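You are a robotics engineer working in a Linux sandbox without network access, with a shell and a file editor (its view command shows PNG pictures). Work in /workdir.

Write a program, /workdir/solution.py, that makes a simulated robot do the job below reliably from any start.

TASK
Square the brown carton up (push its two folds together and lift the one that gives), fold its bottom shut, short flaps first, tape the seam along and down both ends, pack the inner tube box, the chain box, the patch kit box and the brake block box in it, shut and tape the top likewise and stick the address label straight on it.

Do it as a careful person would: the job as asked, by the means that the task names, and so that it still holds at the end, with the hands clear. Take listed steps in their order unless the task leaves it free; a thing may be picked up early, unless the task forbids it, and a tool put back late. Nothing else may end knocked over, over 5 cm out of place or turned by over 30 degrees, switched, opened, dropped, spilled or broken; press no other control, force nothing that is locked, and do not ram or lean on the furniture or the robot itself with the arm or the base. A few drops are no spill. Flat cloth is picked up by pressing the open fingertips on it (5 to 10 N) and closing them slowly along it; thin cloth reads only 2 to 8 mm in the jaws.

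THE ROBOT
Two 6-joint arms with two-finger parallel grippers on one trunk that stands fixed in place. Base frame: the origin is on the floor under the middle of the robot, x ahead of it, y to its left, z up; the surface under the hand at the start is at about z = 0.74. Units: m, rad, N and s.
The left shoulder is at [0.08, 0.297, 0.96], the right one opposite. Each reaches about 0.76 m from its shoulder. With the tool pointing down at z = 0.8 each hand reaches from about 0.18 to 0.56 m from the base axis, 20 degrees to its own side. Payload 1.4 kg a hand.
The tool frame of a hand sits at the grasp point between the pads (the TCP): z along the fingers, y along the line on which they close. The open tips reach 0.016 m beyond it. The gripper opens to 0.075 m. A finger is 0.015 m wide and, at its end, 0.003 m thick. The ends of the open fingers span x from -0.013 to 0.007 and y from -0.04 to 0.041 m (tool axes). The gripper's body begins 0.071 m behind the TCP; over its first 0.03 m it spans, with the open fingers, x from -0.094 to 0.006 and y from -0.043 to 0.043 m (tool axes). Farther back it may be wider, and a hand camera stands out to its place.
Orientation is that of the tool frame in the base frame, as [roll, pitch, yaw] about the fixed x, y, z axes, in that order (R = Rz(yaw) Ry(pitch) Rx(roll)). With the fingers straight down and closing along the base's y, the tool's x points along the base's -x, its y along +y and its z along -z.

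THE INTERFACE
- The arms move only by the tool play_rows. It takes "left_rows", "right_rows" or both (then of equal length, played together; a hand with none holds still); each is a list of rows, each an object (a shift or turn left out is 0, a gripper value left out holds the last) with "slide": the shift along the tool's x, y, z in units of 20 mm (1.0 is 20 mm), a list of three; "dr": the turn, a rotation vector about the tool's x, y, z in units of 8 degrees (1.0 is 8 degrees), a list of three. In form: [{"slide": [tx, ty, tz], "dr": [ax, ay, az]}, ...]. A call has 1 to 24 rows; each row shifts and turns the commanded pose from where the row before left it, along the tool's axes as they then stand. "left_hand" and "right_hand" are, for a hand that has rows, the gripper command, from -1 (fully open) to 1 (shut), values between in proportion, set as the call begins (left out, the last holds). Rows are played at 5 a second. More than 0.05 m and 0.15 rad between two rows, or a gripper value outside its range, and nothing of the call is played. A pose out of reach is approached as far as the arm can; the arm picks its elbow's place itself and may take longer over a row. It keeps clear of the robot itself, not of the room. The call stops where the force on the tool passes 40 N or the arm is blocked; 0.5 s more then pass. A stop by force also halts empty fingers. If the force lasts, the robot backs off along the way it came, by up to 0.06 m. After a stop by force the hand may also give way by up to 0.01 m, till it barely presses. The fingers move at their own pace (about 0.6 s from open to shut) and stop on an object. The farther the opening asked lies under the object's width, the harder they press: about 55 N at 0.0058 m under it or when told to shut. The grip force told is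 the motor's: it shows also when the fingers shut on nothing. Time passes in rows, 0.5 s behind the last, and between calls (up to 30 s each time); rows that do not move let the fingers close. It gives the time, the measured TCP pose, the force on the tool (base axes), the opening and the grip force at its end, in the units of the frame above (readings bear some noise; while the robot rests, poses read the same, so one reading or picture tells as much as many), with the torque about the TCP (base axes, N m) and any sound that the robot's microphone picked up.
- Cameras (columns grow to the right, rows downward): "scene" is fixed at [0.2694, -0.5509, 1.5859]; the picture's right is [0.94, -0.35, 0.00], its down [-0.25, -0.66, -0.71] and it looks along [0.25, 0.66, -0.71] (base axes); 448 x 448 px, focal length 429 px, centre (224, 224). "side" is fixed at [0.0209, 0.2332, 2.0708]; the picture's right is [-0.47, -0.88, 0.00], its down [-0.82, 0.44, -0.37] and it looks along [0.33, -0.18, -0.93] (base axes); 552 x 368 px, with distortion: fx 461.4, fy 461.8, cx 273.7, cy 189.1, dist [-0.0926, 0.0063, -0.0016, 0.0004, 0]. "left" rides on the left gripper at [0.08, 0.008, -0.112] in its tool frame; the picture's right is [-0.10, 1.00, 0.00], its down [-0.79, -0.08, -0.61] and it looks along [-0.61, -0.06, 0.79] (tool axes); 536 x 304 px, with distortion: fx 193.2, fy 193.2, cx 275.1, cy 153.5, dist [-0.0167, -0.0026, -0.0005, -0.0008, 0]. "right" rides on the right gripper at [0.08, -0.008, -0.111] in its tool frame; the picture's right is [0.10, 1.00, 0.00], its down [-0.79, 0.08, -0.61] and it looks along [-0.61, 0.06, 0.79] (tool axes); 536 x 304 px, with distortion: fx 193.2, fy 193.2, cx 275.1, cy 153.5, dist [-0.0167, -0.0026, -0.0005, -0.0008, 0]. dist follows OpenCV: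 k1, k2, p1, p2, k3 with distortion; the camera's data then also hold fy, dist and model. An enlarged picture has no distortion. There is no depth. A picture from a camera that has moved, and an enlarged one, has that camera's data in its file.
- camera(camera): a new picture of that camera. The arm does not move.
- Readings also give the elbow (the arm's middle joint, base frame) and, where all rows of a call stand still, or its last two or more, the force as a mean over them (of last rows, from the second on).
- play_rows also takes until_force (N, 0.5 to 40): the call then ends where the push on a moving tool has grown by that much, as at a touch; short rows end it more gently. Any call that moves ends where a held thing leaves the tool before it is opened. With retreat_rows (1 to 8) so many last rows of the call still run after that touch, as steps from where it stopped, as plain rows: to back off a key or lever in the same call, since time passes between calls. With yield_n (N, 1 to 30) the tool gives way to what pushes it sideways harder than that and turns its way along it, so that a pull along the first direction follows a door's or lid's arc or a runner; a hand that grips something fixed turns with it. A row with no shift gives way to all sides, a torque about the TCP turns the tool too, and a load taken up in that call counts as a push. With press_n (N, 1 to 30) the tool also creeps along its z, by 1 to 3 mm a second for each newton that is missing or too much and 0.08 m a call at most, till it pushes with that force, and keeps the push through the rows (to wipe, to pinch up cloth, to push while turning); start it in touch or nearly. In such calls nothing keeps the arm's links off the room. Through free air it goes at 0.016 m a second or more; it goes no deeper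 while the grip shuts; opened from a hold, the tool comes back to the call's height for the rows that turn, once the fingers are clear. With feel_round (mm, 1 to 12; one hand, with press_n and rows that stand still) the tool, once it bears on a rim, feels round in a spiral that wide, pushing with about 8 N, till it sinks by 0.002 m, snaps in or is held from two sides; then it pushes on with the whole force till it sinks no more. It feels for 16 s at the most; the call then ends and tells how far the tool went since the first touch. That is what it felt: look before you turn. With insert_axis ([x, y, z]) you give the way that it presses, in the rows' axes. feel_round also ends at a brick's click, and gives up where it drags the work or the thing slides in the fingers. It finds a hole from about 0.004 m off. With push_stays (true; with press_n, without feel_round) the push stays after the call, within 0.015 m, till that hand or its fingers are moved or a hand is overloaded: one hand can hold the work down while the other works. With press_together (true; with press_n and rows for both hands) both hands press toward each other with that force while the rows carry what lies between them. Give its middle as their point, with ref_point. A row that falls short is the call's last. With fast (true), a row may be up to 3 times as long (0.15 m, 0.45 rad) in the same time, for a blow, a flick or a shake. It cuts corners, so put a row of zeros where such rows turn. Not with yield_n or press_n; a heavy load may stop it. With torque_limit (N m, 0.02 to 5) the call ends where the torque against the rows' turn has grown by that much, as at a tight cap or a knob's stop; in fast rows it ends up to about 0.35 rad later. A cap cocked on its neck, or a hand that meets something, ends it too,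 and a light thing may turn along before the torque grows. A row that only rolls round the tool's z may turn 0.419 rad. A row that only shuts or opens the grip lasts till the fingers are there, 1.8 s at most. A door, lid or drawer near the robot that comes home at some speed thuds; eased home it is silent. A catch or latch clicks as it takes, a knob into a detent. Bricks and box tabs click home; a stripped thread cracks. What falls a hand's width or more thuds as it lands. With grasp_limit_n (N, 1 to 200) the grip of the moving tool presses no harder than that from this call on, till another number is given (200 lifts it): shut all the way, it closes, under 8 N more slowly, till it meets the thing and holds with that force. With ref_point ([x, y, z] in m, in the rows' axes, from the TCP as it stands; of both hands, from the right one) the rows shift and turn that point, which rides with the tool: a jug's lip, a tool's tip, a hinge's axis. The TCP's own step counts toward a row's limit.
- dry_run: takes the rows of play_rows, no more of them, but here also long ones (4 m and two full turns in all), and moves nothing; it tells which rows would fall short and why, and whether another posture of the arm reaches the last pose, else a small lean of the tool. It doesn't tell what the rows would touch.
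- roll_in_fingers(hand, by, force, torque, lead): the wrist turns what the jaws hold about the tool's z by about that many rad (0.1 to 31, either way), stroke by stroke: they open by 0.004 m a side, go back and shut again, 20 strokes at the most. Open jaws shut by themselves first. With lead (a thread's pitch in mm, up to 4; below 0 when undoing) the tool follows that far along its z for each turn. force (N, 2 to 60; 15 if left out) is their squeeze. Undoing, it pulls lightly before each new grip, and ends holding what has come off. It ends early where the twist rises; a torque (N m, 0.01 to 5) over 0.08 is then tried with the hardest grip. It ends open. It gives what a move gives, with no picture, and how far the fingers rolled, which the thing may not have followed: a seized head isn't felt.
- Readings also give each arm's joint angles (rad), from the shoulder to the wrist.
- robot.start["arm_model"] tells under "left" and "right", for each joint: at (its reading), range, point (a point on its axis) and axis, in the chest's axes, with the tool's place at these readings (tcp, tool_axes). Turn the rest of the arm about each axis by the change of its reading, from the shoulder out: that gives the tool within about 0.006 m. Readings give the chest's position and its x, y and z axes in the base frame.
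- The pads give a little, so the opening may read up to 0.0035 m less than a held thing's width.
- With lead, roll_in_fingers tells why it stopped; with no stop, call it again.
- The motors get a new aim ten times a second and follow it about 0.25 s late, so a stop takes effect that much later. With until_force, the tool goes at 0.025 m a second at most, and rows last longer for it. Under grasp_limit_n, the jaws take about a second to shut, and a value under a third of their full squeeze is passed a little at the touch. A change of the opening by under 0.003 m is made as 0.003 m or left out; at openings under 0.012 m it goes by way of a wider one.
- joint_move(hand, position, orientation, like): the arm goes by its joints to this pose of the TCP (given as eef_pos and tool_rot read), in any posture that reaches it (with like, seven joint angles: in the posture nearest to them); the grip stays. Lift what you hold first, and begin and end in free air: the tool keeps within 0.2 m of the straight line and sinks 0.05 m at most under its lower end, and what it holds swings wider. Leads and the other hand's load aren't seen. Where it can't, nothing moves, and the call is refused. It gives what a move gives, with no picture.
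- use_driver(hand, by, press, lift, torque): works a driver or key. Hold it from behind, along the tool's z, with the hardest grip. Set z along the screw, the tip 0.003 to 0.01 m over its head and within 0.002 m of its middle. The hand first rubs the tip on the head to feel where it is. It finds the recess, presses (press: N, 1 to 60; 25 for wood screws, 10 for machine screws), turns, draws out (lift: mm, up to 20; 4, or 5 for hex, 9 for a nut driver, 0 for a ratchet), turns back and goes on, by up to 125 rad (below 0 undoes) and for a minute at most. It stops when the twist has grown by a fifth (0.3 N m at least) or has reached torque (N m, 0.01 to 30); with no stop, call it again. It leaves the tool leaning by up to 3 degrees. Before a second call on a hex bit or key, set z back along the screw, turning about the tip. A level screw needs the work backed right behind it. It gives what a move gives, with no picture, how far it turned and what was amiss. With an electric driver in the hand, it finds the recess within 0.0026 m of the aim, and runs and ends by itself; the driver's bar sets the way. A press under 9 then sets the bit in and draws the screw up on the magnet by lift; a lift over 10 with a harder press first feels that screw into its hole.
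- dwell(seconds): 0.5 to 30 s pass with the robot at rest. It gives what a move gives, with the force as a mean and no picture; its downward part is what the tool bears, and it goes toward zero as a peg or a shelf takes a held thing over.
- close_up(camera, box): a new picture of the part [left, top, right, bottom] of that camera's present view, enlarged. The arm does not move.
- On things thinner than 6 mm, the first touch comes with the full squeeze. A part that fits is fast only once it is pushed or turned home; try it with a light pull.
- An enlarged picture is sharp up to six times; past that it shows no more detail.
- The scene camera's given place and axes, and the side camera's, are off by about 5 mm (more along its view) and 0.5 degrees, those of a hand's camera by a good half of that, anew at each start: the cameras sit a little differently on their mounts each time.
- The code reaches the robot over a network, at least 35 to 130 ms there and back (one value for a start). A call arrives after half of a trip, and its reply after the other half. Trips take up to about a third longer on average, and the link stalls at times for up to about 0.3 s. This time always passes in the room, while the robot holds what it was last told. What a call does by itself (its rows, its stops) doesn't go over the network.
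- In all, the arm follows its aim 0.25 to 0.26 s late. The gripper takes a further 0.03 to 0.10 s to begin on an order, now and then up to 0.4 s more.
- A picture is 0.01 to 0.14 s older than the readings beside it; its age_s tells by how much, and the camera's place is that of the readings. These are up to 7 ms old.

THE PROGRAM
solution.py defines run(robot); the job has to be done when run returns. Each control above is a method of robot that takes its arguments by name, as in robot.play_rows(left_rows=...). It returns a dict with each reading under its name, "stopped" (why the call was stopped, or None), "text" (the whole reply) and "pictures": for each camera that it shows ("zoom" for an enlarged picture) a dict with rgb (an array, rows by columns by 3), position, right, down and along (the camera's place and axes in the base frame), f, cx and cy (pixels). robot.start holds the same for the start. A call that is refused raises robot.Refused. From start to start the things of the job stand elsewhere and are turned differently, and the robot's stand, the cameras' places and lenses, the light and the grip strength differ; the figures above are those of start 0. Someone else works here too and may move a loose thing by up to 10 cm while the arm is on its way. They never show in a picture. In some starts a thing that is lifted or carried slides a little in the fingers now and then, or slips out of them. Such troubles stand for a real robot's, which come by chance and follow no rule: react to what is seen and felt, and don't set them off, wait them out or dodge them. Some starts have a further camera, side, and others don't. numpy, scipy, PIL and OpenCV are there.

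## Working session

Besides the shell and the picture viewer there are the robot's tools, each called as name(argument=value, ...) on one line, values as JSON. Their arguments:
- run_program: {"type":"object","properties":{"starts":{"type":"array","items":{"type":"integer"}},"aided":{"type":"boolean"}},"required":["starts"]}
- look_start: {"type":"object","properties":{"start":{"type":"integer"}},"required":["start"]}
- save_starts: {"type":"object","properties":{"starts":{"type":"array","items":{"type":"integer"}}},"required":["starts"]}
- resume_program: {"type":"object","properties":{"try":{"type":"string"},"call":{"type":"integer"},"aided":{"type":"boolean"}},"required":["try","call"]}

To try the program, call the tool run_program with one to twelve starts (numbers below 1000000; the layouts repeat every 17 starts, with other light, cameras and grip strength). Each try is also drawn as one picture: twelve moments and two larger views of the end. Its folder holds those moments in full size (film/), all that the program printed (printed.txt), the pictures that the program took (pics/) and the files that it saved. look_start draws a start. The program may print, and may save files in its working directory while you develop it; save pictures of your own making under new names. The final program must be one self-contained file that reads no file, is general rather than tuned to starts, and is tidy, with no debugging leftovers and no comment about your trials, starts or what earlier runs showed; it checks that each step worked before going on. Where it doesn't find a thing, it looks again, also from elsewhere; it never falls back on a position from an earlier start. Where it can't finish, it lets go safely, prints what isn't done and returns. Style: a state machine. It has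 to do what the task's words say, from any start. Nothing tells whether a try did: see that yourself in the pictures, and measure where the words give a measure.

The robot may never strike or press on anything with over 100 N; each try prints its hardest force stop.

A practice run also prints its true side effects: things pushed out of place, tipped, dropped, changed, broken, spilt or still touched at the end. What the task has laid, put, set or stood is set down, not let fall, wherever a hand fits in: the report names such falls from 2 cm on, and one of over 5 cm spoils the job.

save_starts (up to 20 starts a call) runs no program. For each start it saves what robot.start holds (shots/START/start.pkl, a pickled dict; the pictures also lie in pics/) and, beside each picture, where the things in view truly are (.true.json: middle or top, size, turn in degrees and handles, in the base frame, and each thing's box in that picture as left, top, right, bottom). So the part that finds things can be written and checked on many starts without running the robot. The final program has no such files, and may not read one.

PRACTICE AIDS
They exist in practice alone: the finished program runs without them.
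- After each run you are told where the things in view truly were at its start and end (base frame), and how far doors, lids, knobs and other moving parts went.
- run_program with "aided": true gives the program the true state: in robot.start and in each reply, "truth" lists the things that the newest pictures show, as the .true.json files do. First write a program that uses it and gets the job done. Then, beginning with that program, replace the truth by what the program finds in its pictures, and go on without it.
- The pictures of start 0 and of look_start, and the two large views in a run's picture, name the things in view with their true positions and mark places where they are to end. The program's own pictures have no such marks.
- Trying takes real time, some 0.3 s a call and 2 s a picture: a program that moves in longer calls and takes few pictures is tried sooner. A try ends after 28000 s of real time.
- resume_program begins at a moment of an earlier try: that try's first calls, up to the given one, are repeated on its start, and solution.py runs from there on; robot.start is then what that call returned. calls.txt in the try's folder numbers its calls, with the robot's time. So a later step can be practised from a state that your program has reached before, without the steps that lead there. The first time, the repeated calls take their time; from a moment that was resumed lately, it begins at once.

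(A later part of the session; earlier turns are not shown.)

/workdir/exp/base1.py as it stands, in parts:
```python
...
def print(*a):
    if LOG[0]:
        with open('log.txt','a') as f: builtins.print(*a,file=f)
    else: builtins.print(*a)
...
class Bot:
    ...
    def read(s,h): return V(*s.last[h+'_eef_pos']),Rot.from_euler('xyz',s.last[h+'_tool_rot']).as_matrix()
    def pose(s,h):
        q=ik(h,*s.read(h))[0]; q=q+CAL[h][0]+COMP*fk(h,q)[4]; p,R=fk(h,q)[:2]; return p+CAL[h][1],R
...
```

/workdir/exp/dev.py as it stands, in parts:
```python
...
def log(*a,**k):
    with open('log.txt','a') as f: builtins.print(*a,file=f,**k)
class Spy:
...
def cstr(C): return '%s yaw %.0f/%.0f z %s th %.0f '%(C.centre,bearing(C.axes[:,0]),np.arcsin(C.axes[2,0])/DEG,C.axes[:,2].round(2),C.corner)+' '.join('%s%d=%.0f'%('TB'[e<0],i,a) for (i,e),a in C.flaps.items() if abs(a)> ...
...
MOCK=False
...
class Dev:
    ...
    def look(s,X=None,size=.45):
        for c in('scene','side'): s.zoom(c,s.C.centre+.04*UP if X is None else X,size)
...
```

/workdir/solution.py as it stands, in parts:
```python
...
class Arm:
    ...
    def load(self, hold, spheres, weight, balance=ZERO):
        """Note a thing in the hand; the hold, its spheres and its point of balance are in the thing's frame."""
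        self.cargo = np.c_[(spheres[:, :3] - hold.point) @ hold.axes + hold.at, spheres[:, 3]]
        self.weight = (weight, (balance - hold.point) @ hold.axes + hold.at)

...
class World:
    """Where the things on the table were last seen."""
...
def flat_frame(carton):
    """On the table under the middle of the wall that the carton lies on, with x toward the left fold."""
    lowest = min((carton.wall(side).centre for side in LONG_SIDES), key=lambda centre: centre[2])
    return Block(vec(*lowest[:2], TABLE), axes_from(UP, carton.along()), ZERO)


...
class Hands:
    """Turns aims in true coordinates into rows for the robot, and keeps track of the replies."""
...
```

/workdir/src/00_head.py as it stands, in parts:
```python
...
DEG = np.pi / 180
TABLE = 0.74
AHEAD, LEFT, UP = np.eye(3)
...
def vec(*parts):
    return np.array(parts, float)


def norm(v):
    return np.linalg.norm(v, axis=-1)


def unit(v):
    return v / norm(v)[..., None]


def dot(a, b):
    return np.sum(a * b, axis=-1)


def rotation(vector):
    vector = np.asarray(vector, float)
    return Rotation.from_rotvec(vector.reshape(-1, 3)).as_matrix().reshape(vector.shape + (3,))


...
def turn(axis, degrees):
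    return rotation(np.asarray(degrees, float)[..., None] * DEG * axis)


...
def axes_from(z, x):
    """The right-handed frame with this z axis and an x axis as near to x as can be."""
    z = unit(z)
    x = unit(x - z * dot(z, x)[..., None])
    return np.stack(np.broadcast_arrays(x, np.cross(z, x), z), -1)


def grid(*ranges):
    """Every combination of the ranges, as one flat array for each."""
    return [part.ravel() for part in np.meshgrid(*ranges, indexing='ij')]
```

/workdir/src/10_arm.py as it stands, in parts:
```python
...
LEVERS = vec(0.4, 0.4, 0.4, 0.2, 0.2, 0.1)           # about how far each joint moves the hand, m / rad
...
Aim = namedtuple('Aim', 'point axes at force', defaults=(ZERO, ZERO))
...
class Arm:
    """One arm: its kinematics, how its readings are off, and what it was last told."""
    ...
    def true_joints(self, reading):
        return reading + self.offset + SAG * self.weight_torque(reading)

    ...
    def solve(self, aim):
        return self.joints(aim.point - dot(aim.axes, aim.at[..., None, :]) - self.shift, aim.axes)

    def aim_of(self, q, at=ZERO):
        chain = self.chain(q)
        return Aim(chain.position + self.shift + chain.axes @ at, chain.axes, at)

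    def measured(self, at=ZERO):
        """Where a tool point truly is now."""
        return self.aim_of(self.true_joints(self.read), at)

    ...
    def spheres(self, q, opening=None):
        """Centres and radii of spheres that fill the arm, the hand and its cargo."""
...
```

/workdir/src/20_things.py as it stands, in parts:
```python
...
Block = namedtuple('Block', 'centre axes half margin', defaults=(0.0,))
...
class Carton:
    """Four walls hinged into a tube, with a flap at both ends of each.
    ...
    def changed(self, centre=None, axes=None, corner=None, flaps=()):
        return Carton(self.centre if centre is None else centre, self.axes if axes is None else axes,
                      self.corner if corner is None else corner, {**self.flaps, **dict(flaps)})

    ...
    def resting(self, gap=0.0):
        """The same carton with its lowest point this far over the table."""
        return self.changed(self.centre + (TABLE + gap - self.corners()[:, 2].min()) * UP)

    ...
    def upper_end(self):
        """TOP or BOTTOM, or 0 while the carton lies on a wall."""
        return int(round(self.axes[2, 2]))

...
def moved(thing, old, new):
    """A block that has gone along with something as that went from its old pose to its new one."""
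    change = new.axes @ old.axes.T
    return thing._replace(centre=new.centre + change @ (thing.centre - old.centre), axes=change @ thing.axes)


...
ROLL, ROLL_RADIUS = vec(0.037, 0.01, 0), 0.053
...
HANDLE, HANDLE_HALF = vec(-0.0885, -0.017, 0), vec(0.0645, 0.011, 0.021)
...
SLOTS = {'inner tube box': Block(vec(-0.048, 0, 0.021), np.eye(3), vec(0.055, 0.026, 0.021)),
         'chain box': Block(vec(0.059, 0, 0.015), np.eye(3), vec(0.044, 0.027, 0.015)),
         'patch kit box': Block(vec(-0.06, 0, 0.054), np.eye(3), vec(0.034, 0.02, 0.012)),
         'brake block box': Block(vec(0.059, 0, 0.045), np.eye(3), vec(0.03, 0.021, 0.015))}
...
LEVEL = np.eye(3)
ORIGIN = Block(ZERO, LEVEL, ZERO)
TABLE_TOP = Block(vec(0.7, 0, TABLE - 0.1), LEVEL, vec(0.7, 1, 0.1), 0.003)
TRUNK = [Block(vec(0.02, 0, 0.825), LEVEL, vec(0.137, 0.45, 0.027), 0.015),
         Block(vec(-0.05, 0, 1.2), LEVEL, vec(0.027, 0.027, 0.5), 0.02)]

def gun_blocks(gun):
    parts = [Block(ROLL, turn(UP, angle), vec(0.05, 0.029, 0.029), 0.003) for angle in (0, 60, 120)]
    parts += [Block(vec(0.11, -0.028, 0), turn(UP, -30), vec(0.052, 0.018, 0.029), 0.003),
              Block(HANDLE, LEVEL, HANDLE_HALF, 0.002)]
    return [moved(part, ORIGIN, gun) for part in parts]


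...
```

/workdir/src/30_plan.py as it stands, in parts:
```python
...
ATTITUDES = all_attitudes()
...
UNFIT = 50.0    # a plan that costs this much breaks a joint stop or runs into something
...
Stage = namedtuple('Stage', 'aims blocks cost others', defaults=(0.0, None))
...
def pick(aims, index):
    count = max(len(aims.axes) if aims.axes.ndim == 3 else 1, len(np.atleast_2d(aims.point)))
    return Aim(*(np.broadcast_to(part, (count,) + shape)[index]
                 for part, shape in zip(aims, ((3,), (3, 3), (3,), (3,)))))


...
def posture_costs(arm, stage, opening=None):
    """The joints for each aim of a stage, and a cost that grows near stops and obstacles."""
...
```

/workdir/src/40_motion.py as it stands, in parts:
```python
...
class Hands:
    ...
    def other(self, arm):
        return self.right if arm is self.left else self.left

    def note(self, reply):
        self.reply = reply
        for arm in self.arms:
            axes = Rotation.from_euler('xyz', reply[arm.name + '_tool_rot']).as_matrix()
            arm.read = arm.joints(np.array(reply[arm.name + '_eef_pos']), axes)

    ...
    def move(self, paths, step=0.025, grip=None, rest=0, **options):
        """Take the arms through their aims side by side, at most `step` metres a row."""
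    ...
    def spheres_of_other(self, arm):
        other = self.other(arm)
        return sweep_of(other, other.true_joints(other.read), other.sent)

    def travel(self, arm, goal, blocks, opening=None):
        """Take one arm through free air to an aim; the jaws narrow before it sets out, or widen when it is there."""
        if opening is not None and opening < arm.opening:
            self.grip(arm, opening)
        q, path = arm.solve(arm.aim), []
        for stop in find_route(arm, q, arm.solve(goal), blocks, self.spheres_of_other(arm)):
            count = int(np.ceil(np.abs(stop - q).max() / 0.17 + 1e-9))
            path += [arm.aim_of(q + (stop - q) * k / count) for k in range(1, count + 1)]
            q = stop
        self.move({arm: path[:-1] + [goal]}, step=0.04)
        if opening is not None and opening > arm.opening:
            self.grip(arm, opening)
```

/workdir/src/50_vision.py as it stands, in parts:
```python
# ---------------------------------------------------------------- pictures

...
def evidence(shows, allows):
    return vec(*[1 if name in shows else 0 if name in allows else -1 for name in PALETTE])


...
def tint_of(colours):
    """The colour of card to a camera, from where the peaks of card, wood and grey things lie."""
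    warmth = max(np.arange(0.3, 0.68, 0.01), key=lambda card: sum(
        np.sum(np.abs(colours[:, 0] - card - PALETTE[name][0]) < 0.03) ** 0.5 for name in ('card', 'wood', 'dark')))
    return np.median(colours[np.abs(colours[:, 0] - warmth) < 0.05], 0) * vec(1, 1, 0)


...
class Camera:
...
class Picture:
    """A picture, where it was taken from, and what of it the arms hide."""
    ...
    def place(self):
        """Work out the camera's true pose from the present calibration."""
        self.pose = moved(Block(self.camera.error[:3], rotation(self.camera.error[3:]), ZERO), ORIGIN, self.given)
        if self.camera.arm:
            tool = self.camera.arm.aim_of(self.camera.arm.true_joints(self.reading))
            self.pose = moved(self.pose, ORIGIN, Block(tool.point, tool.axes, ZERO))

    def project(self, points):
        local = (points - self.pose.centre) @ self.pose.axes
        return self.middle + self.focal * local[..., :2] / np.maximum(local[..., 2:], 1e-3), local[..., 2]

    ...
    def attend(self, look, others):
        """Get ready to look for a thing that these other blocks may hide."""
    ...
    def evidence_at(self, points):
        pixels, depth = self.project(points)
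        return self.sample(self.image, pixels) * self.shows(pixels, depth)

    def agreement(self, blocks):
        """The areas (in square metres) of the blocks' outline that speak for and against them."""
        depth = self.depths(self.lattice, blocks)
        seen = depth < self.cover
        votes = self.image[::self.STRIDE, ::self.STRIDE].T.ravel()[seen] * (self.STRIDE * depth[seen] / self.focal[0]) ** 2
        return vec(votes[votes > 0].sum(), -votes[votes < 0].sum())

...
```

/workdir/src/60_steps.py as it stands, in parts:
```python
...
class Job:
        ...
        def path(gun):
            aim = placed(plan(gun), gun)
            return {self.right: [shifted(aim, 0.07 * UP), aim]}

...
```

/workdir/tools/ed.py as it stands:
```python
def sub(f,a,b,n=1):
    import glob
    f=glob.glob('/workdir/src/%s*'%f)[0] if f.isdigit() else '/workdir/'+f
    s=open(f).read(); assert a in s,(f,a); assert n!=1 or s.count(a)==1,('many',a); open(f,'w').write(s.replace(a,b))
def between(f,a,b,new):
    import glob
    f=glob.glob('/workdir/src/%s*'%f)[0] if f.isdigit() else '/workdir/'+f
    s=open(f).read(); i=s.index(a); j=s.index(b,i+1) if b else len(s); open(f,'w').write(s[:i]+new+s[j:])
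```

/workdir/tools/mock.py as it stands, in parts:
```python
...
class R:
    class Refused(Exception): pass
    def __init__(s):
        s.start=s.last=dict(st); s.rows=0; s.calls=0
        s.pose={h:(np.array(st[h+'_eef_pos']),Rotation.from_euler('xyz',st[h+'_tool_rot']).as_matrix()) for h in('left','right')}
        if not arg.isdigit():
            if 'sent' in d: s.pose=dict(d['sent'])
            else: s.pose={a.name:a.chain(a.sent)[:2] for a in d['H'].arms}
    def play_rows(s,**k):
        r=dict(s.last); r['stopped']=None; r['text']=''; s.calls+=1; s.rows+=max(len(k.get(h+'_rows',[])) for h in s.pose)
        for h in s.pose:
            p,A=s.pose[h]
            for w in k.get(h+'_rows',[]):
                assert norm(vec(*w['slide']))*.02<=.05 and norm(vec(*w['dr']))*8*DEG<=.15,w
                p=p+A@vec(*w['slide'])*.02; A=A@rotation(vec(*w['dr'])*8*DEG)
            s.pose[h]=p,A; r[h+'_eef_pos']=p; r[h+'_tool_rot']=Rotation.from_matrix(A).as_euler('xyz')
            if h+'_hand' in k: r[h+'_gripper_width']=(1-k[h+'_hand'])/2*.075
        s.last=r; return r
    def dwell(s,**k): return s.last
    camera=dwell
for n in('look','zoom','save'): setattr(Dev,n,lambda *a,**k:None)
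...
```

View /workdir/view/a.png

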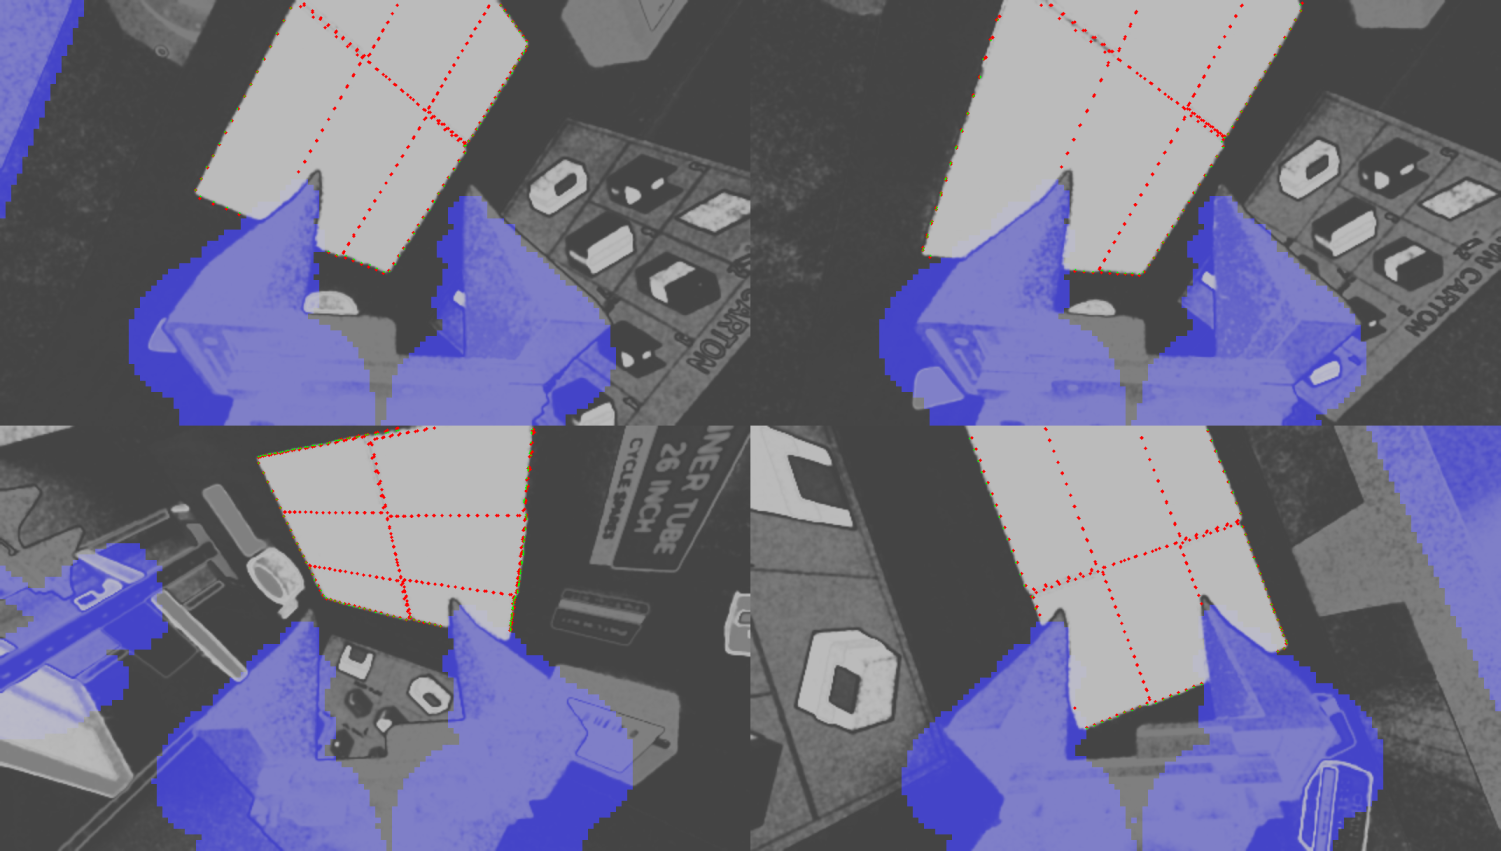

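```bash
cd /workdir; cat > src/55_eyes.py <<'EOF'
# ---------------------------------------------------------------- finding things

def alone(block):
    return [block]


def gun_reds(gun):
    """The gun's handle, and its hub as a twelve-sided disc."""
    hub = [Block(ROLL + 0.025 * UP, turn(UP, angle), vec(0.0355, 0.0095, 0.0002)) for angle in range(0, 180, 30)]
    return [moved(part, ORIGIN, gun) for part in hub + [Block(HANDLE, LEVEL, HANDLE_HALF - 0.001)]]


GREYS = ('dark', 'white')
LOOKS = {'carton': Look(Carton.blocks, evidence(('card', 'tape'), GREYS + ('red', 'orange')), True),
         'gun': Look(gun_reds, evidence(('red',), GREYS + ('tape', 'orange'))),
         'sign': Look(alone, evidence(('white',), ('dark', 'plaster', 'card', 'tape'))),
         'feeder': Look(alone, evidence(('dark',), ('white',))),
         'label': Look(alone, evidence(('white',), ('dark', 'plaster'))),
         'table': Look(alone, evidence(('wood',), set(PALETTE) - {'plaster', 'white'})),
         **{name: Look(alone, evidence((colour,), GREYS + ('plaster',)))
            for name, colour in zip(SLOTS, ('blue', 'yellow', 'green', 'orange'))}}
ON_TABLE = vec(0.02, 0.02, 0, 0, 0, 8)      # how freely a thing shifts (m) and turns (degrees)
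NEARBY, ANYWHERE = vec(0.13, 0.13, 50), vec(0.33, 0.65, 180)
WORKSPACE = vec(0.42, -0.05, TABLE)

Sighting = namedtuple('Sighting', 'thing support doubt')


def nudged(thing, x):
    """A thing shifted and turned by six numbers; for the carton, nine more bend its corner and its flaps."""
    centre, axes = thing.centre + x[:3], rotation(x[3:6] * DEG) @ thing.axes
    if isinstance(thing, Block):
        return thing._replace(centre=centre, axes=axes)
    corner, *bends = np.r_[x[6:], np.zeros(9)]
    carton = thing.changed(centre, axes, thing.corner + corner)
    return (carton if carton.upper_end() else carton.resting()).changed(
        flaps={key: angle + bend for (key, angle), bend in zip(thing.flaps.items(), bends)})


def scan(look, guess, pictures, reach):
    """The pose, within a reach of the guess, that puts most of a thing on pixels of its colour."""
    random = np.random.default_rng(0)
    blocks = look.parts(guess)
    areas = vec(*[np.sort(block.half)[1:].prod() for block in blocks])
    points = np.array([blocks[i].centre - guess.centre + blocks[i].axes @ (blocks[i].half * np.sin(random.uniform(-1.3, 1.3, 3)))
                       for i in random.choice(len(blocks), 90, p=areas / areas.sum())])
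    moves = random.uniform(-1, 1, (6000, 3)) * reach
    for strictness, step in ((0, 1), (0.5, 0.6), (1, 0.3), (2, 0.15), (2, 0)):
        places = guess.centre + moves[:, None] * vec(1, 1, 0) + points @ turn(UP, -moves[:, 2])
        seen = (picture.evidence_at(places) for picture in pictures)
        votes = sum(np.where(part > 0, part, strictness * part).sum(1) for part in seen)
        moves = np.repeat(moves[np.argsort(-votes)[:30]], 40, 0)
        moves += random.normal(0, step, moves.shape) * np.minimum(reach, (0.012, 0.012, 15))
    return nudged(guess, vec(*moves[0, :2], 0, 0, 0, moves[0, 2]))


def locate(look, guesses, pictures, others, spread=ON_TABLE, reach=NEARBY):
    """The best sighting of a thing in some pictures: near one of the guesses, or else within reach of them."""
    def refined(guess):
        reaches = (0.022, 0.012, 0.007, 0.004) if look.creased else (0.008, 0.005, 0.003)
        thing = nudged(guess, fit(lambda x: look.parts(nudged(guess, x)), spread, pictures, reaches, look.creased)[0])
        votes = sum(picture.agreement(look.parts(thing)) for picture in pictures)
        return Sighting(thing, *votes / max(4 * np.sort(block.half)[1:].prod() for block in look.parts(thing)))

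    def best(sightings):
        return max(sightings, key=lambda sighting: sighting.support - 2 * sighting.doubt)

    for picture in pictures:
        picture.attend(look, others)
    near = best(map(refined, guesses))
    if near.support > 0.5 and near.doubt < 0.02 * near.support:
        return near
    return best([near] + [refined(scan(look, guess, pictures, reach)) for guess in guesses])


class Eyes:
    """Takes the pictures, and keeps the world up to date with them."""

    def __init__(self, hands, world):
        self.hands, self.world = hands, world
        self.cameras = {None: Camera('scene'), **{arm: Camera(arm.name, arm) for arm in hands.arms}}
        self.first = {arm: Picture(camera, hands.reply['pictures'][camera.name], hands) for arm, camera in self.cameras.items()}
        self.learn_tints(self.first.values())

    def learn_tints(self, pictures):
        for camera in self.cameras.values():
            camera.tint = tint_of(np.vstack([picture.colours[::4, ::4].reshape(-1, 3)
                                             for picture in pictures if picture.camera is camera]))

    def shoot(self, arm=None):
        camera = self.cameras[arm]
        self.hands.note(self.hands.robot.camera(camera=camera.name))
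        return Picture(camera, self.hands.reply['pictures'][camera.name], self.hands)

    def close_up(self, point, radius):
        """An enlarged picture by the scene camera of what lies round a point."""
        whole = self.first[None]
        pixel, depth = whole.project(point)
        half = min(radius * whole.focal[0] / depth, whole.size.min() / 2)
        pixel = np.clip(pixel, half, whole.size - half)
        self.hands.note(self.hands.robot.close_up(camera='scene', box=np.r_[pixel - half, pixel + half].astype(int).tolist()))
        return Picture(self.cameras[None], self.hands.reply['pictures']['zoom'], self.hands)

    def viewpoints(self, arm, point, blocks, count, direction=-UP):
        """Aims from which a hand's camera looks at a point, as unlike each other as can be."""
        lens = self.first[arm].given
        index, across, distance = grid(np.arange(len(ATTITUDES)), (-0.45, 0, 0.45), (0.25, 0.33))
        sight = unit(np.outer(across, AHEAD) + vec(0, -0.3, 1)) @ lens.axes.T
        aims = Aim(point, ATTITUDES[index], lens.centre + distance[:, None] * sight)
        aims = pick(aims, dot(aims.axes, sight[:, None]) @ unit(direction) > 0.72)
        blocks = [block._replace(margin=block.margin + 0.01) for block in blocks]
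        q, cost = posture_costs(arm, Stage(aims, blocks, 0, self.hands.spheres_of_other(arm)))
        q, chosen = q[cost < min(cost.min() + 0.5, UNFIT)], [arm.solve(arm.aim)]
        for _ in range(min(count, len(q))):
            chosen.append(q[np.argmax(np.min([norm((q - other) * LEVERS) for other in chosen], 0))])
        for i in range(1, len(chosen)):
            chosen[i:] = sorted(chosen[i:], key=lambda other: np.abs(other - chosen[i - 1]).max())
        return [arm.aim_of(q) for q in chosen[1:]]

    def look_from(self, arm, aim, blocks):
        self.hands.travel(arm, aim, blocks, rest=1)
        return self.shoot(arm)

    def calibrate(self, carton, pictures):
        """Find how the arms and cameras are off, from pictures of a carton that lay still; give its pose."""
        def model(x):
            for arm, part in zip(self.hands.arms, x[6:24].reshape(2, 9)):
                arm.offset, arm.shift = part[:6], part[6:]
            for camera, part in zip(self.cameras.values(), x[24:].reshape(3, 6)):
                camera.error = part
            for picture in pictures:
                picture.place()
            return nudged(carton, x[:6]).blocks()

        arm_spread = np.r_[vec(0.8, 0.6, 0.7, 3, 2, 3) * DEG, 0.012, 0.005, 0.005]
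        scene_spread, hand_spread = np.r_[0.006, 0.006, 0.01, [0.5 * DEG] * 3], np.r_[0.003, 0.003, 0.006, [0.3 * DEG] * 3]
        spread = np.r_[ON_TABLE, arm_spread, arm_spread, scene_spread, hand_spread, hand_spread]
        x, _ = fit(model, spread, pictures, (0.06, 0.045, 0.03, 0.02, 0.012, 0.007, 0.004, 0.003), False)
        model(x)
        for arm in self.hands.arms:
            arm.aim = arm.aim_of(arm.true_joints(arm.wanted - arm.trim))
        return nudged(carton, x[:6])

    def survey(self):
        """Look at the flat carton from many sides, to learn both where things are and how the arms are off."""
        hands, world = self.hands, self.world
        pictures = list(self.first.values())
        carton = Carton(WORKSPACE, axes_from(AHEAD, LEFT), 2).resting()
        carton = locate(LOOKS['carton'], [carton], pictures, TRUNK, reach=vec(0.25, 0.35, 60)).thing
        for arm in hands.arms:
            hands.travel(hands.other(arm), hands.other(arm).raised(), UNSEEN)
            for i, aim in enumerate(self.viewpoints(arm, carton.centre, UNSEEN, 8)):
                pictures.append(self.look_from(arm, aim, UNSEEN))
                if i % 4 == 0:
                    pictures.append(self.close_up(carton.centre, 0.28))
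        hands.travel(hands.right, hands.right.raised(), UNSEEN, rest=1)
        pictures += [self.shoot(arm) for arm in self.cameras]
        self.learn_tints(pictures)
        for picture in pictures:
            picture.shares = None
            picture.attend(LOOKS['carton'], TRUNK)
        world.carton = self.calibrate(carton, pictures)
        return pictures


EOF
cd tools; python3 - <<'EOF'
from ed import *
sub('20',"""

def gun_blocks(""","""# Where things may stand before anything has been looked at: on the table, at its back and at its ends.
UNSEEN = TRUNK + [TABLE_TOP._replace(margin=0.1), Block(vec(0.8, 0, TABLE), LEVEL, vec(0.22, 1, 0.23)),
                  Block(vec(0.7, 0.49, 1), LEVEL, vec(0.5, 0.1, 1)), Block(vec(0.7, -0.65, 1), LEVEL, vec(0.5, 0.1, 1))]


def gun_blocks(""")
sub('10',"""    def measured(""","""    def raised(self):
        \"\"\"The aim at which the hand is up and out of the way.\"\"\"
        return self.aim_of(vec(-5 * self.side, -25, 80, 80, 0, 0) * DEG)

    def measured(""")
sub('40',"def travel(self, arm, goal, blocks, opening=None):","def travel(self, arm, goal, blocks, opening=None, rest=0):")
sub('40',"self.move({arm: path[:-1] + [goal]}, step=0.04)","self.move({arm: path[:-1] + [goal]}, step=0.04, rest=rest)")
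EOF
cd ..; python3 - <<'EOF'
exec(''.join(open('/workdir/src/'+f).read() for f in('00_head.py','10_arm.py','20_things.py','30_plan.py')))
np.set_printoptions(precision=3,suppress=True)
a=Arm('left')
for q in ((5,-25,80,80,0,0),(0,-25,80,80,0,0),(0,-10,85,80,0,0),(0,0,90,75,0,0)):
    m=a.aim_of(vec(*q)*DEG); s,r=a.spheres(vec(*q)*DEG); print(m.point,m.axes@vec(-.61,0,.79),m.point+m.axes@vec(.08,0,-.112),(s[:,1]+r).max())
print(open('/workdir/exp/layouts.json').read()[:600])
EOF
```

```text
[0.273 0.319 1.188] [ 0.986  0.086 -0.127] [0.137 0.307 1.211] 0.39066796100147216
[0.274 0.3   1.188] [ 0.99   0.    -0.127] [0.138 0.3   1.211] 0.3735
[0.317 0.3   1.105] [ 0.887  0.    -0.458] [0.197 0.3   1.173] 0.3735
[0.345 0.3   1.041] [ 0.794  0.    -0.605] [0.238 0.3   1.128] 0.3735
{"0": {"carton": [0.45, 0.01, -90.0], "boxes": [[0.333, 0.246, 156.0], [0.392, 0.388, 113.0], [0.627, 0.092, 46.0], [0.491, 0.398, 154.0]], "label": [0.625, 0.24, -90.0], "edge": 0.257, "sign": [0.71, 0.71, -0.2], "gun": [0.5, -0.38, 5]}, "1": {"carton": [0.352, -0.032, -91.0], "boxes": [[0.38, 0.217, 26.0], [0.356, 0.404, 135.0], [0.491, 0.152, -108.0], [0.466, 0.344, -97.0]], "label": [0.599, 0.275, -95.0], "edge": 0.225, "sign": [0.646, 0.604, -0.06], "gun": [0.467, -0.445, 5]}, "2": {"carton": [0.331, 0.069, -80.0], "boxes": [[0.252, 0.461, 144.0], [0.337, 0.337, 15.0], [0.362, 0.244, -83.
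```

```bash
cd /workdir; cd tools; python3 - <<'EOF'
from ed import *
sub('10',"vec(-5 * self.side, -25, 80, 80, 0, 0)","vec(0, -25, 80, 80, 0, 0)")
EOF
cd ..; cat > exp/rec.py <<'EOF'
RECS=[]
_pinit=Picture.__init__
def _rec(s,camera,data,hands):
    _pinit(s,camera,data,hands); s.raw=(camera.name,data,{k:v for k,v in hands.reply.items() if k not in('pictures','truth','arm_model')}); RECS.append(s.raw)
Picture.__init__=_rec
EOF
cat > exp/e41.py <<'EOF'
def run(robot):
    H=Hands(Spy(robot)); W=World(); E=Eyes(H,W)
    try: E.survey()
    finally:
        if not MOCK: pickle.dump((RECS,H.robot.truth,robot.start.get('truth')),open('survey.pkl','wb'))
    log(H.reply['time_s'],cstr(W.carton),flat_frame(W.carton).centre)
    for a in H.arms: log(a.offset/DEG,a.shift*1e3,E.cameras[a].error[:3]*1e3)
EOF
sed -i 's|    camera=dwell|    camera=dwell\n    def close_up(s,**k): return {**s.last,"pictures":{"zoom":st["pictures"]["scene"]}}|' tools/mock.py
cat src/[0-5]*.py exp/dev.py exp/rec.py exp/e41.py > solution.py; export OMP_NUM_THREADS=1; cat >> solution.py <<'EOF'
if 0: pass
EOF
sed 's/^if 0: pass/Eyes.calibrate=lambda s,c,p:c/' -i solution.py;  for s in $(seq 0 16); do python3 tools/mock.py $s 2>&1 | grep -v '^\[0' | tail -3 | tr '\n' ' '; python3 -c "
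import json;print(json.load(open('exp/layouts.json'))['$s']['carton'])"; done
```

```text
0.0 [ 0.453 -0.069  0.746] yaw 88/0 z [ 1.   -0.03  0.  ] th 2  [0.455 0.011 0.74 ] mock ok: 26 calls 459 rows ~110 s, cpu 3.8 [0.45, 0.01, -90.0]
0.0 [ 0.345 -0.103  0.746] yaw 89/0 z [ 1.   -0.02  0.  ] th 2  [ 0.346 -0.024  0.74 ] mock ok: 24 calls 384 rows ~94 s, cpu 5.1 [0.352, -0.032, -91.0]
0.0 [0.349 0.014 0.746] yaw 104/0 z [0.97 0.25 0.  ] th 2  [0.329 0.091 0.74 ] mock ok: 26 calls 405 rows ~99 s, cpu 3.1 [0.331, 0.069, -80.0]
0.0 [ 0.455 -0.16   0.746] yaw 90/0 z [ 1.   -0.01  0.  ] th 2  [ 0.455 -0.08   0.74 ] mock ok: 27 calls 402 rows ~99 s, cpu 3.1 [0.45, -0.09, -90.0]
0.0 [ 0.403 -0.13   0.746] yaw 100/0 z [0.98 0.18 0.  ] th 2  [ 0.389 -0.051  0.74 ] mock ok: 24 calls 385 rows ~94 s, cpu 5.2 [0.39, -0.052, -80.0]
0.0 [ 0.406 -0.129  0.746] yaw 91/0 z [1.   0.02 0.  ] th 2  [ 0.404 -0.049  0.74 ] mock ok: 23 calls 368 rows ~90 s, cpu 6.0 [0.415, -0.051, -88.0]
0.0 [ 0.436 -0.078  0.746] yaw 112/0 z [0.92 0.38 0.  ] th 2  [ 0.405 -0.004  0.74 ] mock ok: 23 calls 371 rows ~90 s, cpu 4.5 [0.401, -0.016, -68.0]
0.0 [ 0.506 -0.148  0.746] yaw 106/0 z [0.96 0.27 0.  ] th 2  [ 0.484 -0.071  0.74 ] mock ok: 25 calls 401 rows ~98 s, cpu 5.7 [0.484, -0.08, -74]
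0.0 [ 0.399 -0.118  0.746] yaw 90/0 z [ 1.   -0.01  0.  ] th 2  [ 0.4   -0.038  0.74 ] mock ok: 26 calls 402 rows ~99 s, cpu 5.0 [0.4, -0.04, -90.0]
0.0 [ 0.496 -0.201  0.746] yaw 108/0 z [0.95 0.32 0.  ] th 2  [ 0.47  -0.125  0.74 ] mock ok: 26 calls 402 rows ~99 s, cpu 4.6 [0.471, -0.118, -71.0]
0.0 [ 0.311 -0.14   0.746] yaw 104/0 z [0.97 0.24 0.  ] th 2  [ 0.292 -0.063  0.74 ] mock ok: 24 calls 420 rows ~101 s, cpu 5.0 [0.288, -0.08, -76.0]
0.0 [ 0.437 -0.174  0.746] yaw 89/0 z [ 1.   -0.02  0.  ] th 2  [ 0.439 -0.094  0.74 ] mock ok: 23 calls 356 rows ~87 s, cpu 4.8 [0.45, -0.09, -90.0]
0.0 [ 0.439 -0.095  0.746] yaw 100/0 z [0.98 0.18 0.  ] th 2  [ 0.424 -0.017  0.74 ] mock ok: 25 calls 419 rows ~101 s, cpu 4.7 [0.414, -0.019, -79.0]
0.0 [ 0.263 -0.085  0.746] yaw 47/0 z [ 0.74 -0.68  0.  ] th 2  [ 0.317 -0.026  0.74 ] mock ok: 26 calls 419 rows ~102 s, cpu 5.3 [0.251, -0.009, -85.0]
0.0 [ 0.396 -0.13   0.746] yaw 88/0 z [ 1.   -0.03  0.  ] th 2  [ 0.398 -0.05   0.74 ] mock ok: 26 calls 365 rows ~91 s, cpu 5.0 [0.4, -0.04, -90.0]
0.0 [ 0.5   -0.178  0.746] yaw 90/0 z [ 1.   -0.01  0.  ] th 2  [ 0.501 -0.098  0.74 ] mock ok: 25 calls 406 rows ~99 s, cpu 5.8 [0.507, -0.09, -90]
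0.0 [ 0.479 -0.088  0.746] yaw 116/0 z [0.9  0.44 0.  ] th 2  [ 0.444 -0.017  0.74 ] mock ok: 22 calls 365 rows ~88 s, cpu 4.8 [0.449, -0.021, -65.0]
```

```bash
cd /workdir; cd tools; python3 - <<'EOF'
from ed import *
sub('55',"""            picture.shares = None
            picture.attend(LOOKS['carton'], TRUNK)
""","""            picture.shares = None
        carton = locate(LOOKS['carton'], [flat], pictures, TRUNK, reach=vec(0.25, 0.35, 60)).thing
""")
sub('55',"""        carton = Carton(WORKSPACE, axes_from(AHEAD, LEFT), 2).resting()
        carton = locate(LOOKS['carton'], [carton],""","""        flat = Carton(WORKSPACE, axes_from(AHEAD, LEFT), 2).resting()
        carton = locate(LOOKS['carton'], [flat],""")
EOF
cd ..; cat src/[0-5]*.py exp/dev.py exp/rec.py exp/e41.py > solution.py
```

```text
(no output)
```

run_program(starts=[0,1,2,3,5,7,9,10,13,16], aided=true)

```text
start 0: the program crashed; ended at 8 s after 3 calls; force stops 0; side effects: none; picture: runs/087_start0/film.png
truly, at the start (base frame, m): brown carton middle [0.45, 0.01, 0.742], turned -90.0 degrees; inner tube box middle [0.333, 0.246, 0.761], turned 156.0 degrees; brown carton inside top [0.405, 0.01, 0.823], turned -90.0 degrees; chain box middle [0.392, 0.388, 0.755], turned 113.0 degrees; patch kit box middle [0.627, 0.092, 0.752], turned 46.0 degrees; brake block box middle [0.491, 0.398, 0.755], turned 154.0 degrees; address label middle [0.625, 0.24, 0.815], turned -90.0 degrees; red tape gun middle [0.498, -0.383, 0.769], turned 5.0 degrees; brown carton right bottom flap middle [0.362, -0.18, 0.745], turned to -0.0 degrees (shut 90.0, open 0.0); brown carton left bottom flap middle [0.363, 0.04, 0.748], turned to 0.0 degrees (shut 90.0, open 0.0); brown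 carton back bottom flap middle [0.359, -0.15, 0.751], turned to 0.0 degrees (shut 90.0, open 0.0); brown carton front bottom flap middle [0.359, 0.01, 0.742], turned to 0.0 degrees (shut 90.0, open 0.0); brown carton left wall middle [0.45, 0.04, 0.748], turned to 2.0 degrees (shut 90.0, open 0.0); brown carton back wall middle [0.45, -0.15, 0.751], turned to 178.0 degrees (shut 90.0, open 0.0); brown carton left top flap middle [0.537, 0.04, 0.748], turned to 0.0 degrees (shut 90.0, open 0.0); brown carton back top flap middle [0.541, -0.15, 0.751], turned to 0.0 degrees (shut 90.0, open 0.0)
truly, at the end (base frame, m): inner tube box middle [0.333, 0.246, 0.761], turned 156.0 degrees; brown carton inside top [0.405, 0.01, 0.823], turned -90.0 degrees; chain box middle [0.392, 0.388, 0.755], turned 113.0 degrees; patch kit box middle [0.627, 0.092, 0.752], turned 46.0 degrees; brake block box middle [0.491, 0.398, 0.755], turned 154.0 degrees; address label middle [0.625, 0.24, 0.815], turned -90.0 degrees; brown carton left wall middle [0.45, 0.04, 0.748], turned to 2.0 degrees (shut 90.0, open 0.0); brown carton left top flap middle [0.537, 0.04, 0.748], turned to 0.0 degrees (shut 90.0, open 0.0); brown carton left bottom flap middle [0.363, 0.04, 0.748], turned to 0.0 degrees (shut 90.0, open 0.0); brown carton front top flap middle [0.541, 0.01, 0.742], turned to 0.0 degrees (shut 90.0, open 0.0); brown carton front bottom flap middle [0.359, 0.01, 0.742], turned to 0.0 degrees (shut 90.0, open 0.0); brown carton back wall middle [0.45, -0.15, 0.751], turned to 178.0 degrees (shut 90.0, open 0.0); brown carton back top flap middle [0.541, -0.15, 0.751], turned to 0.0 degrees (shut 90.0, open 0.0); brown carton back bottom flap middle [0.359, -0.15, 0.751],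 turned to 0.0 degrees (shut 90.0, open 0.0); brown carton right wall middle [0.45, -0.18, 0.745], turned to 2.0 degrees (shut 90.0, open 0.0); brown carton right bottom flap middle [0.362, -0.18, 0.745], turned to -0.0 degrees (shut 90.0, open 0.0)
truly, parts that move: brown carton right bottom flap turns from 90 (shut) to 0 (open) degrees: -0 at the start, -0 to -0 on the way, -0 at the end; brown carton left bottom flap turns from 90 (shut) to 0 (open) degrees: 0 at the start, 0 to 0 on the way, 0 at the end; brown carton back bottom flap turns from 90 (shut) to 0 (open) degrees: 0 at the start, 0 to 0 on the way, 0 at the end; brown carton front bottom flap turns from 90 (shut) to 0 (open) degrees: 0 at the start, 0 to 0 on the way, 0 at the end; brown carton left wall turns from 90 (shut) to 0 (open) degrees: 2 at the start, 2 to 2 on the way, 2 at the end; brown carton back wall turns from 90 (shut) to 0 (open) degrees: 178 at the start, 178 to 178 on the way, 178 at the end; brown carton left top flap turns from 90 (shut) to 0 (open) degrees: 0 at the start, 0 to 0 on the way, 0 at the end; brown carton back top flap turns from 90 (shut) to 0 (open) degrees: 0 at the start, 0 to 0 on the way, 0 at the end
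Traceback (most recent call last):
  File "solution.py", line 1537, in run
    try: E.survey()
         ~~~~~~~~^^
  File "solution.py", line 1401, in survey
    pictures.append(self.look_from(arm, aim, UNSEEN))
                    ~~~~~~~~~~~~~~^^^^^^^^^^^^^^^^^^
  File "solution.py", line 1370, in look_from
    return self.shoot(arm)
           ~~~~~~~~~~^^^^^
  File "solution.py", line 1340, in shoot
    self.hands.note(self.hands.robot.camera(camera=camera.name))
    ~~~~~~~~~~~~~~~^^^^^^^^^^^^^^^^^^^^^^^^^^^^^^^^^^^^^^^^^^^^^
  File "solution.py", line 935, in note
    axes = Rotation.from_euler('xyz', reply[arm.name + '_tool_rot']).as_matrix()
                                      ~~~~~^^^^^^^^^^^^^^^^^^^^^^^^
KeyError: 'left_tool_rot'

start 1: the program crashed; ended at 8 s after 3 calls; force stops 0; side effects: none; picture: runs/087_start1/film.png
truly, at the start (base frame, m): brown carton middle [0.352, -0.032, 0.742], turned -91.0 degrees; inner tube box middle [0.38, 0.217, 0.761], turned 26.0 degrees; brown carton inside top [0.307, -0.031, 0.823], turned -91.0 degrees; chain box middle [0.356, 0.404, 0.755], turned 135.0 degrees; patch kit box middle [0.491, 0.152, 0.752], turned -108.0 degrees; brake block box middle [0.466, 0.344, 0.755], turned -97.0 degrees; address label middle [0.599, 0.275, 0.815], turned -95.0 degrees; brown carton left bottom flap middle [0.265, 0.0, 0.748], turned to 0.0 degrees (shut 90.0, open 0.0); brown carton front bottom flap middle [0.26, -0.03, 0.742], turned to 0.0 degrees (shut 90.0, open 0.0); brown carton left wall middle [0.352, -0.002, 0.748], turned to 2.0 degrees (shut 90.0, open 0.0); brown carton left top flap middle [0.44, -0.004, 0.748], turned to 0.0 degrees (shut 90.0, open 0.0); brown carton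 back bottom flap middle [0.257, -0.19, 0.751], turned to 0.0 degrees (shut 90.0, open 0.0); brown carton front top flap middle [0.443, -0.034, 0.742], turned to 0.0 degrees (shut 90.0, open 0.0); brown carton back wall middle [0.348, -0.192, 0.751], turned to 178.0 degrees (shut 90.0, open 0.0); brown carton right bottom flap middle [0.26, -0.22, 0.745], turned to -0.0 degrees (shut 90.0, open 0.0); brown carton right wall middle [0.348, -0.222, 0.745], turned to 2.0 degrees (shut 90.0, open 0.0)
truly, at the end (base frame, m): inner tube box middle [0.38, 0.217, 0.761], turned 26.0 degrees; brown carton inside top [0.307, -0.031, 0.823], turned -91.0 degrees; chain box middle [0.356, 0.404, 0.755], turned 135.0 degrees; patch kit box middle [0.491, 0.152, 0.752], turned -108.0 degrees; brake block box middle [0.466, 0.344, 0.755], turned -97.0 degrees; address label middle [0.599, 0.275, 0.815], turned -95.0 degrees; brown carton back wall middle [0.348, -0.192, 0.751], turned to 178.0 degrees (shut 90.0, open 0.0); brown carton back bottom flap middle [0.257, -0.19, 0.751], turned to 0.0 degrees (shut 90.0, open 0.0); brown carton right wall middle [0.348, -0.222, 0.745], turned to 2.0 degrees (shut 90.0, open 0.0); brown carton right bottom flap middle [0.26, -0.22, 0.745], turned to -0.0 degrees (shut 90.0, open 0.0); brown carton back top flap middle [0.44, -0.194, 0.751], turned to 0.0 degrees (shut 90.0, open 0.0); brown carton right top flap middle [0.435, -0.224, 0.745], turned to -0.0 degrees (shut 90.0, open 0.0); brown carton front bottom flap middle [0.26, -0.03, 0.742], turned to 0.0 degrees (shut 90.0, open 0.0); brown carton left wall middle [0.352, -0.002, 0.748], turned to 2.0 degrees (shut 90.0, open 0.0); brown carton left bottom flap middle [0.265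, 0.0, 0.748], turned to 0.0 degrees (shut 90.0, open 0.0); brown carton front top flap middle [0.443, -0.034, 0.742], turned to 0.0 degrees (shut 90.0, open 0.0)
truly, parts that move: brown carton left bottom flap turns from 90 (shut) to 0 (open) degrees: 0 at the start, 0 to 0 on the way, 0 at the end; brown carton front bottom flap turns from 90 (shut) to 0 (open) degrees: 0 at the start, 0 to 0 on the way, 0 at the end; brown carton left wall turns from 90 (shut) to 0 (open) degrees: 2 at the start, 2 to 2 on the way, 2 at the end; brown carton left top flap turns from 90 (shut) to 0 (open) degrees: 0 at the start, 0 to 0 on the way, 0 at the end; brown carton back bottom flap turns from 90 (shut) to 0 (open) degrees: 0 at the start, 0 to 0 on the way, 0 at the end; brown carton front top flap turns from 90 (shut) to 0 (open) degrees: 0 at the start, 0 to 0 on the way, 0 at the end; brown carton back wall turns from 90 (shut) to 0 (open) degrees: 178 at the start, 178 to 178 on the way, 178 at the end; brown carton right bottom flap turns from 90 (shut) to 0 (open) degrees: -0 at the start, -0 to -0 on the way, -0 at the end
Traceback (most recent call last):
  File "solution.py", line 1537, in run
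    try: E.survey()
         ~~~~~~~~^^
  File "solution.py", line 1401, in survey
    pictures.append(self.look_from(arm, aim, UNSEEN))
                    ~~~~~~~~~~~~~~^^^^^^^^^^^^^^^^^^
  File "solution.py", line 1370, in look_from
    return self.shoot(arm)
           ~~~~~~~~~~^^^^^
  File "solution.py", line 1340, in shoot
    self.hands.note(self.hands.robot.camera(camera=camera.name))
    ~~~~~~~~~~~~~~~^^^^^^^^^^^^^^^^^^^^^^^^^^^^^^^^^^^^^^^^^^^^^
  File "solution.py", line 935, in note
    axes = Rotation.from_euler('xyz', reply[arm.name + '_tool_rot']).as_matrix()
                                      ~~~~~^^^^^^^^^^^^^^^^^^^^^^^^
KeyError: 'left_tool_rot'

start 2: the program crashed; ended at 8 s after 3 calls; force stops 0; side effects: none; picture: runs/087_start2/film.png
truly, at the start (base frame, m): brown carton middle [0.331, 0.069, 0.742], turned -80.0 degrees; inner tube box middle [0.252, 0.461, 0.761], turned 144.0 degrees; brown carton inside top [0.287, 0.061, 0.823], turned -80.0 degrees; chain box middle [0.337, 0.337, 0.755], turned 15.0 degrees; patch kit box middle [0.362, 0.244, 0.752], turned -83.0 degrees; brake block box middle [0.231, 0.276, 0.755], turned -29.0 degrees; address label middle [0.513, 0.328, 0.815], turned -89.0 degrees; brown carton left bottom flap middle [0.239, 0.082, 0.748], turned to 0.0 degrees (shut 90.0, open 0.0); brown carton front bottom flap middle [0.241, 0.052, 0.742], turned to 0.0 degrees (shut 90.0, open 0.0); brown carton left wall middle [0.325, 0.098, 0.748], turned to 2.0 degrees (shut 90.0, open 0.0); brown carton back bottom flap middle [0.269, -0.105, 0.751], turned to 0.0 degrees (shut 90.0, open 0.0); brown carton back wall middle [0.359, -0.089, 0.751], turned to 178.0 degrees (shut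 90.0, open 0.0); brown carton left top flap middle [0.411, 0.114, 0.748], turned to 0.0 degrees (shut 90.0, open 0.0); brown carton front top flap middle [0.42, 0.085, 0.742], turned to 0.0 degrees (shut 90.0, open 0.0); brown carton right bottom flap middle [0.279, -0.134, 0.745], turned to -0.0 degrees (shut 90.0, open 0.0); brown carton right wall middle [0.365, -0.119, 0.745], turned to 2.0 degrees (shut 90.0, open 0.0)
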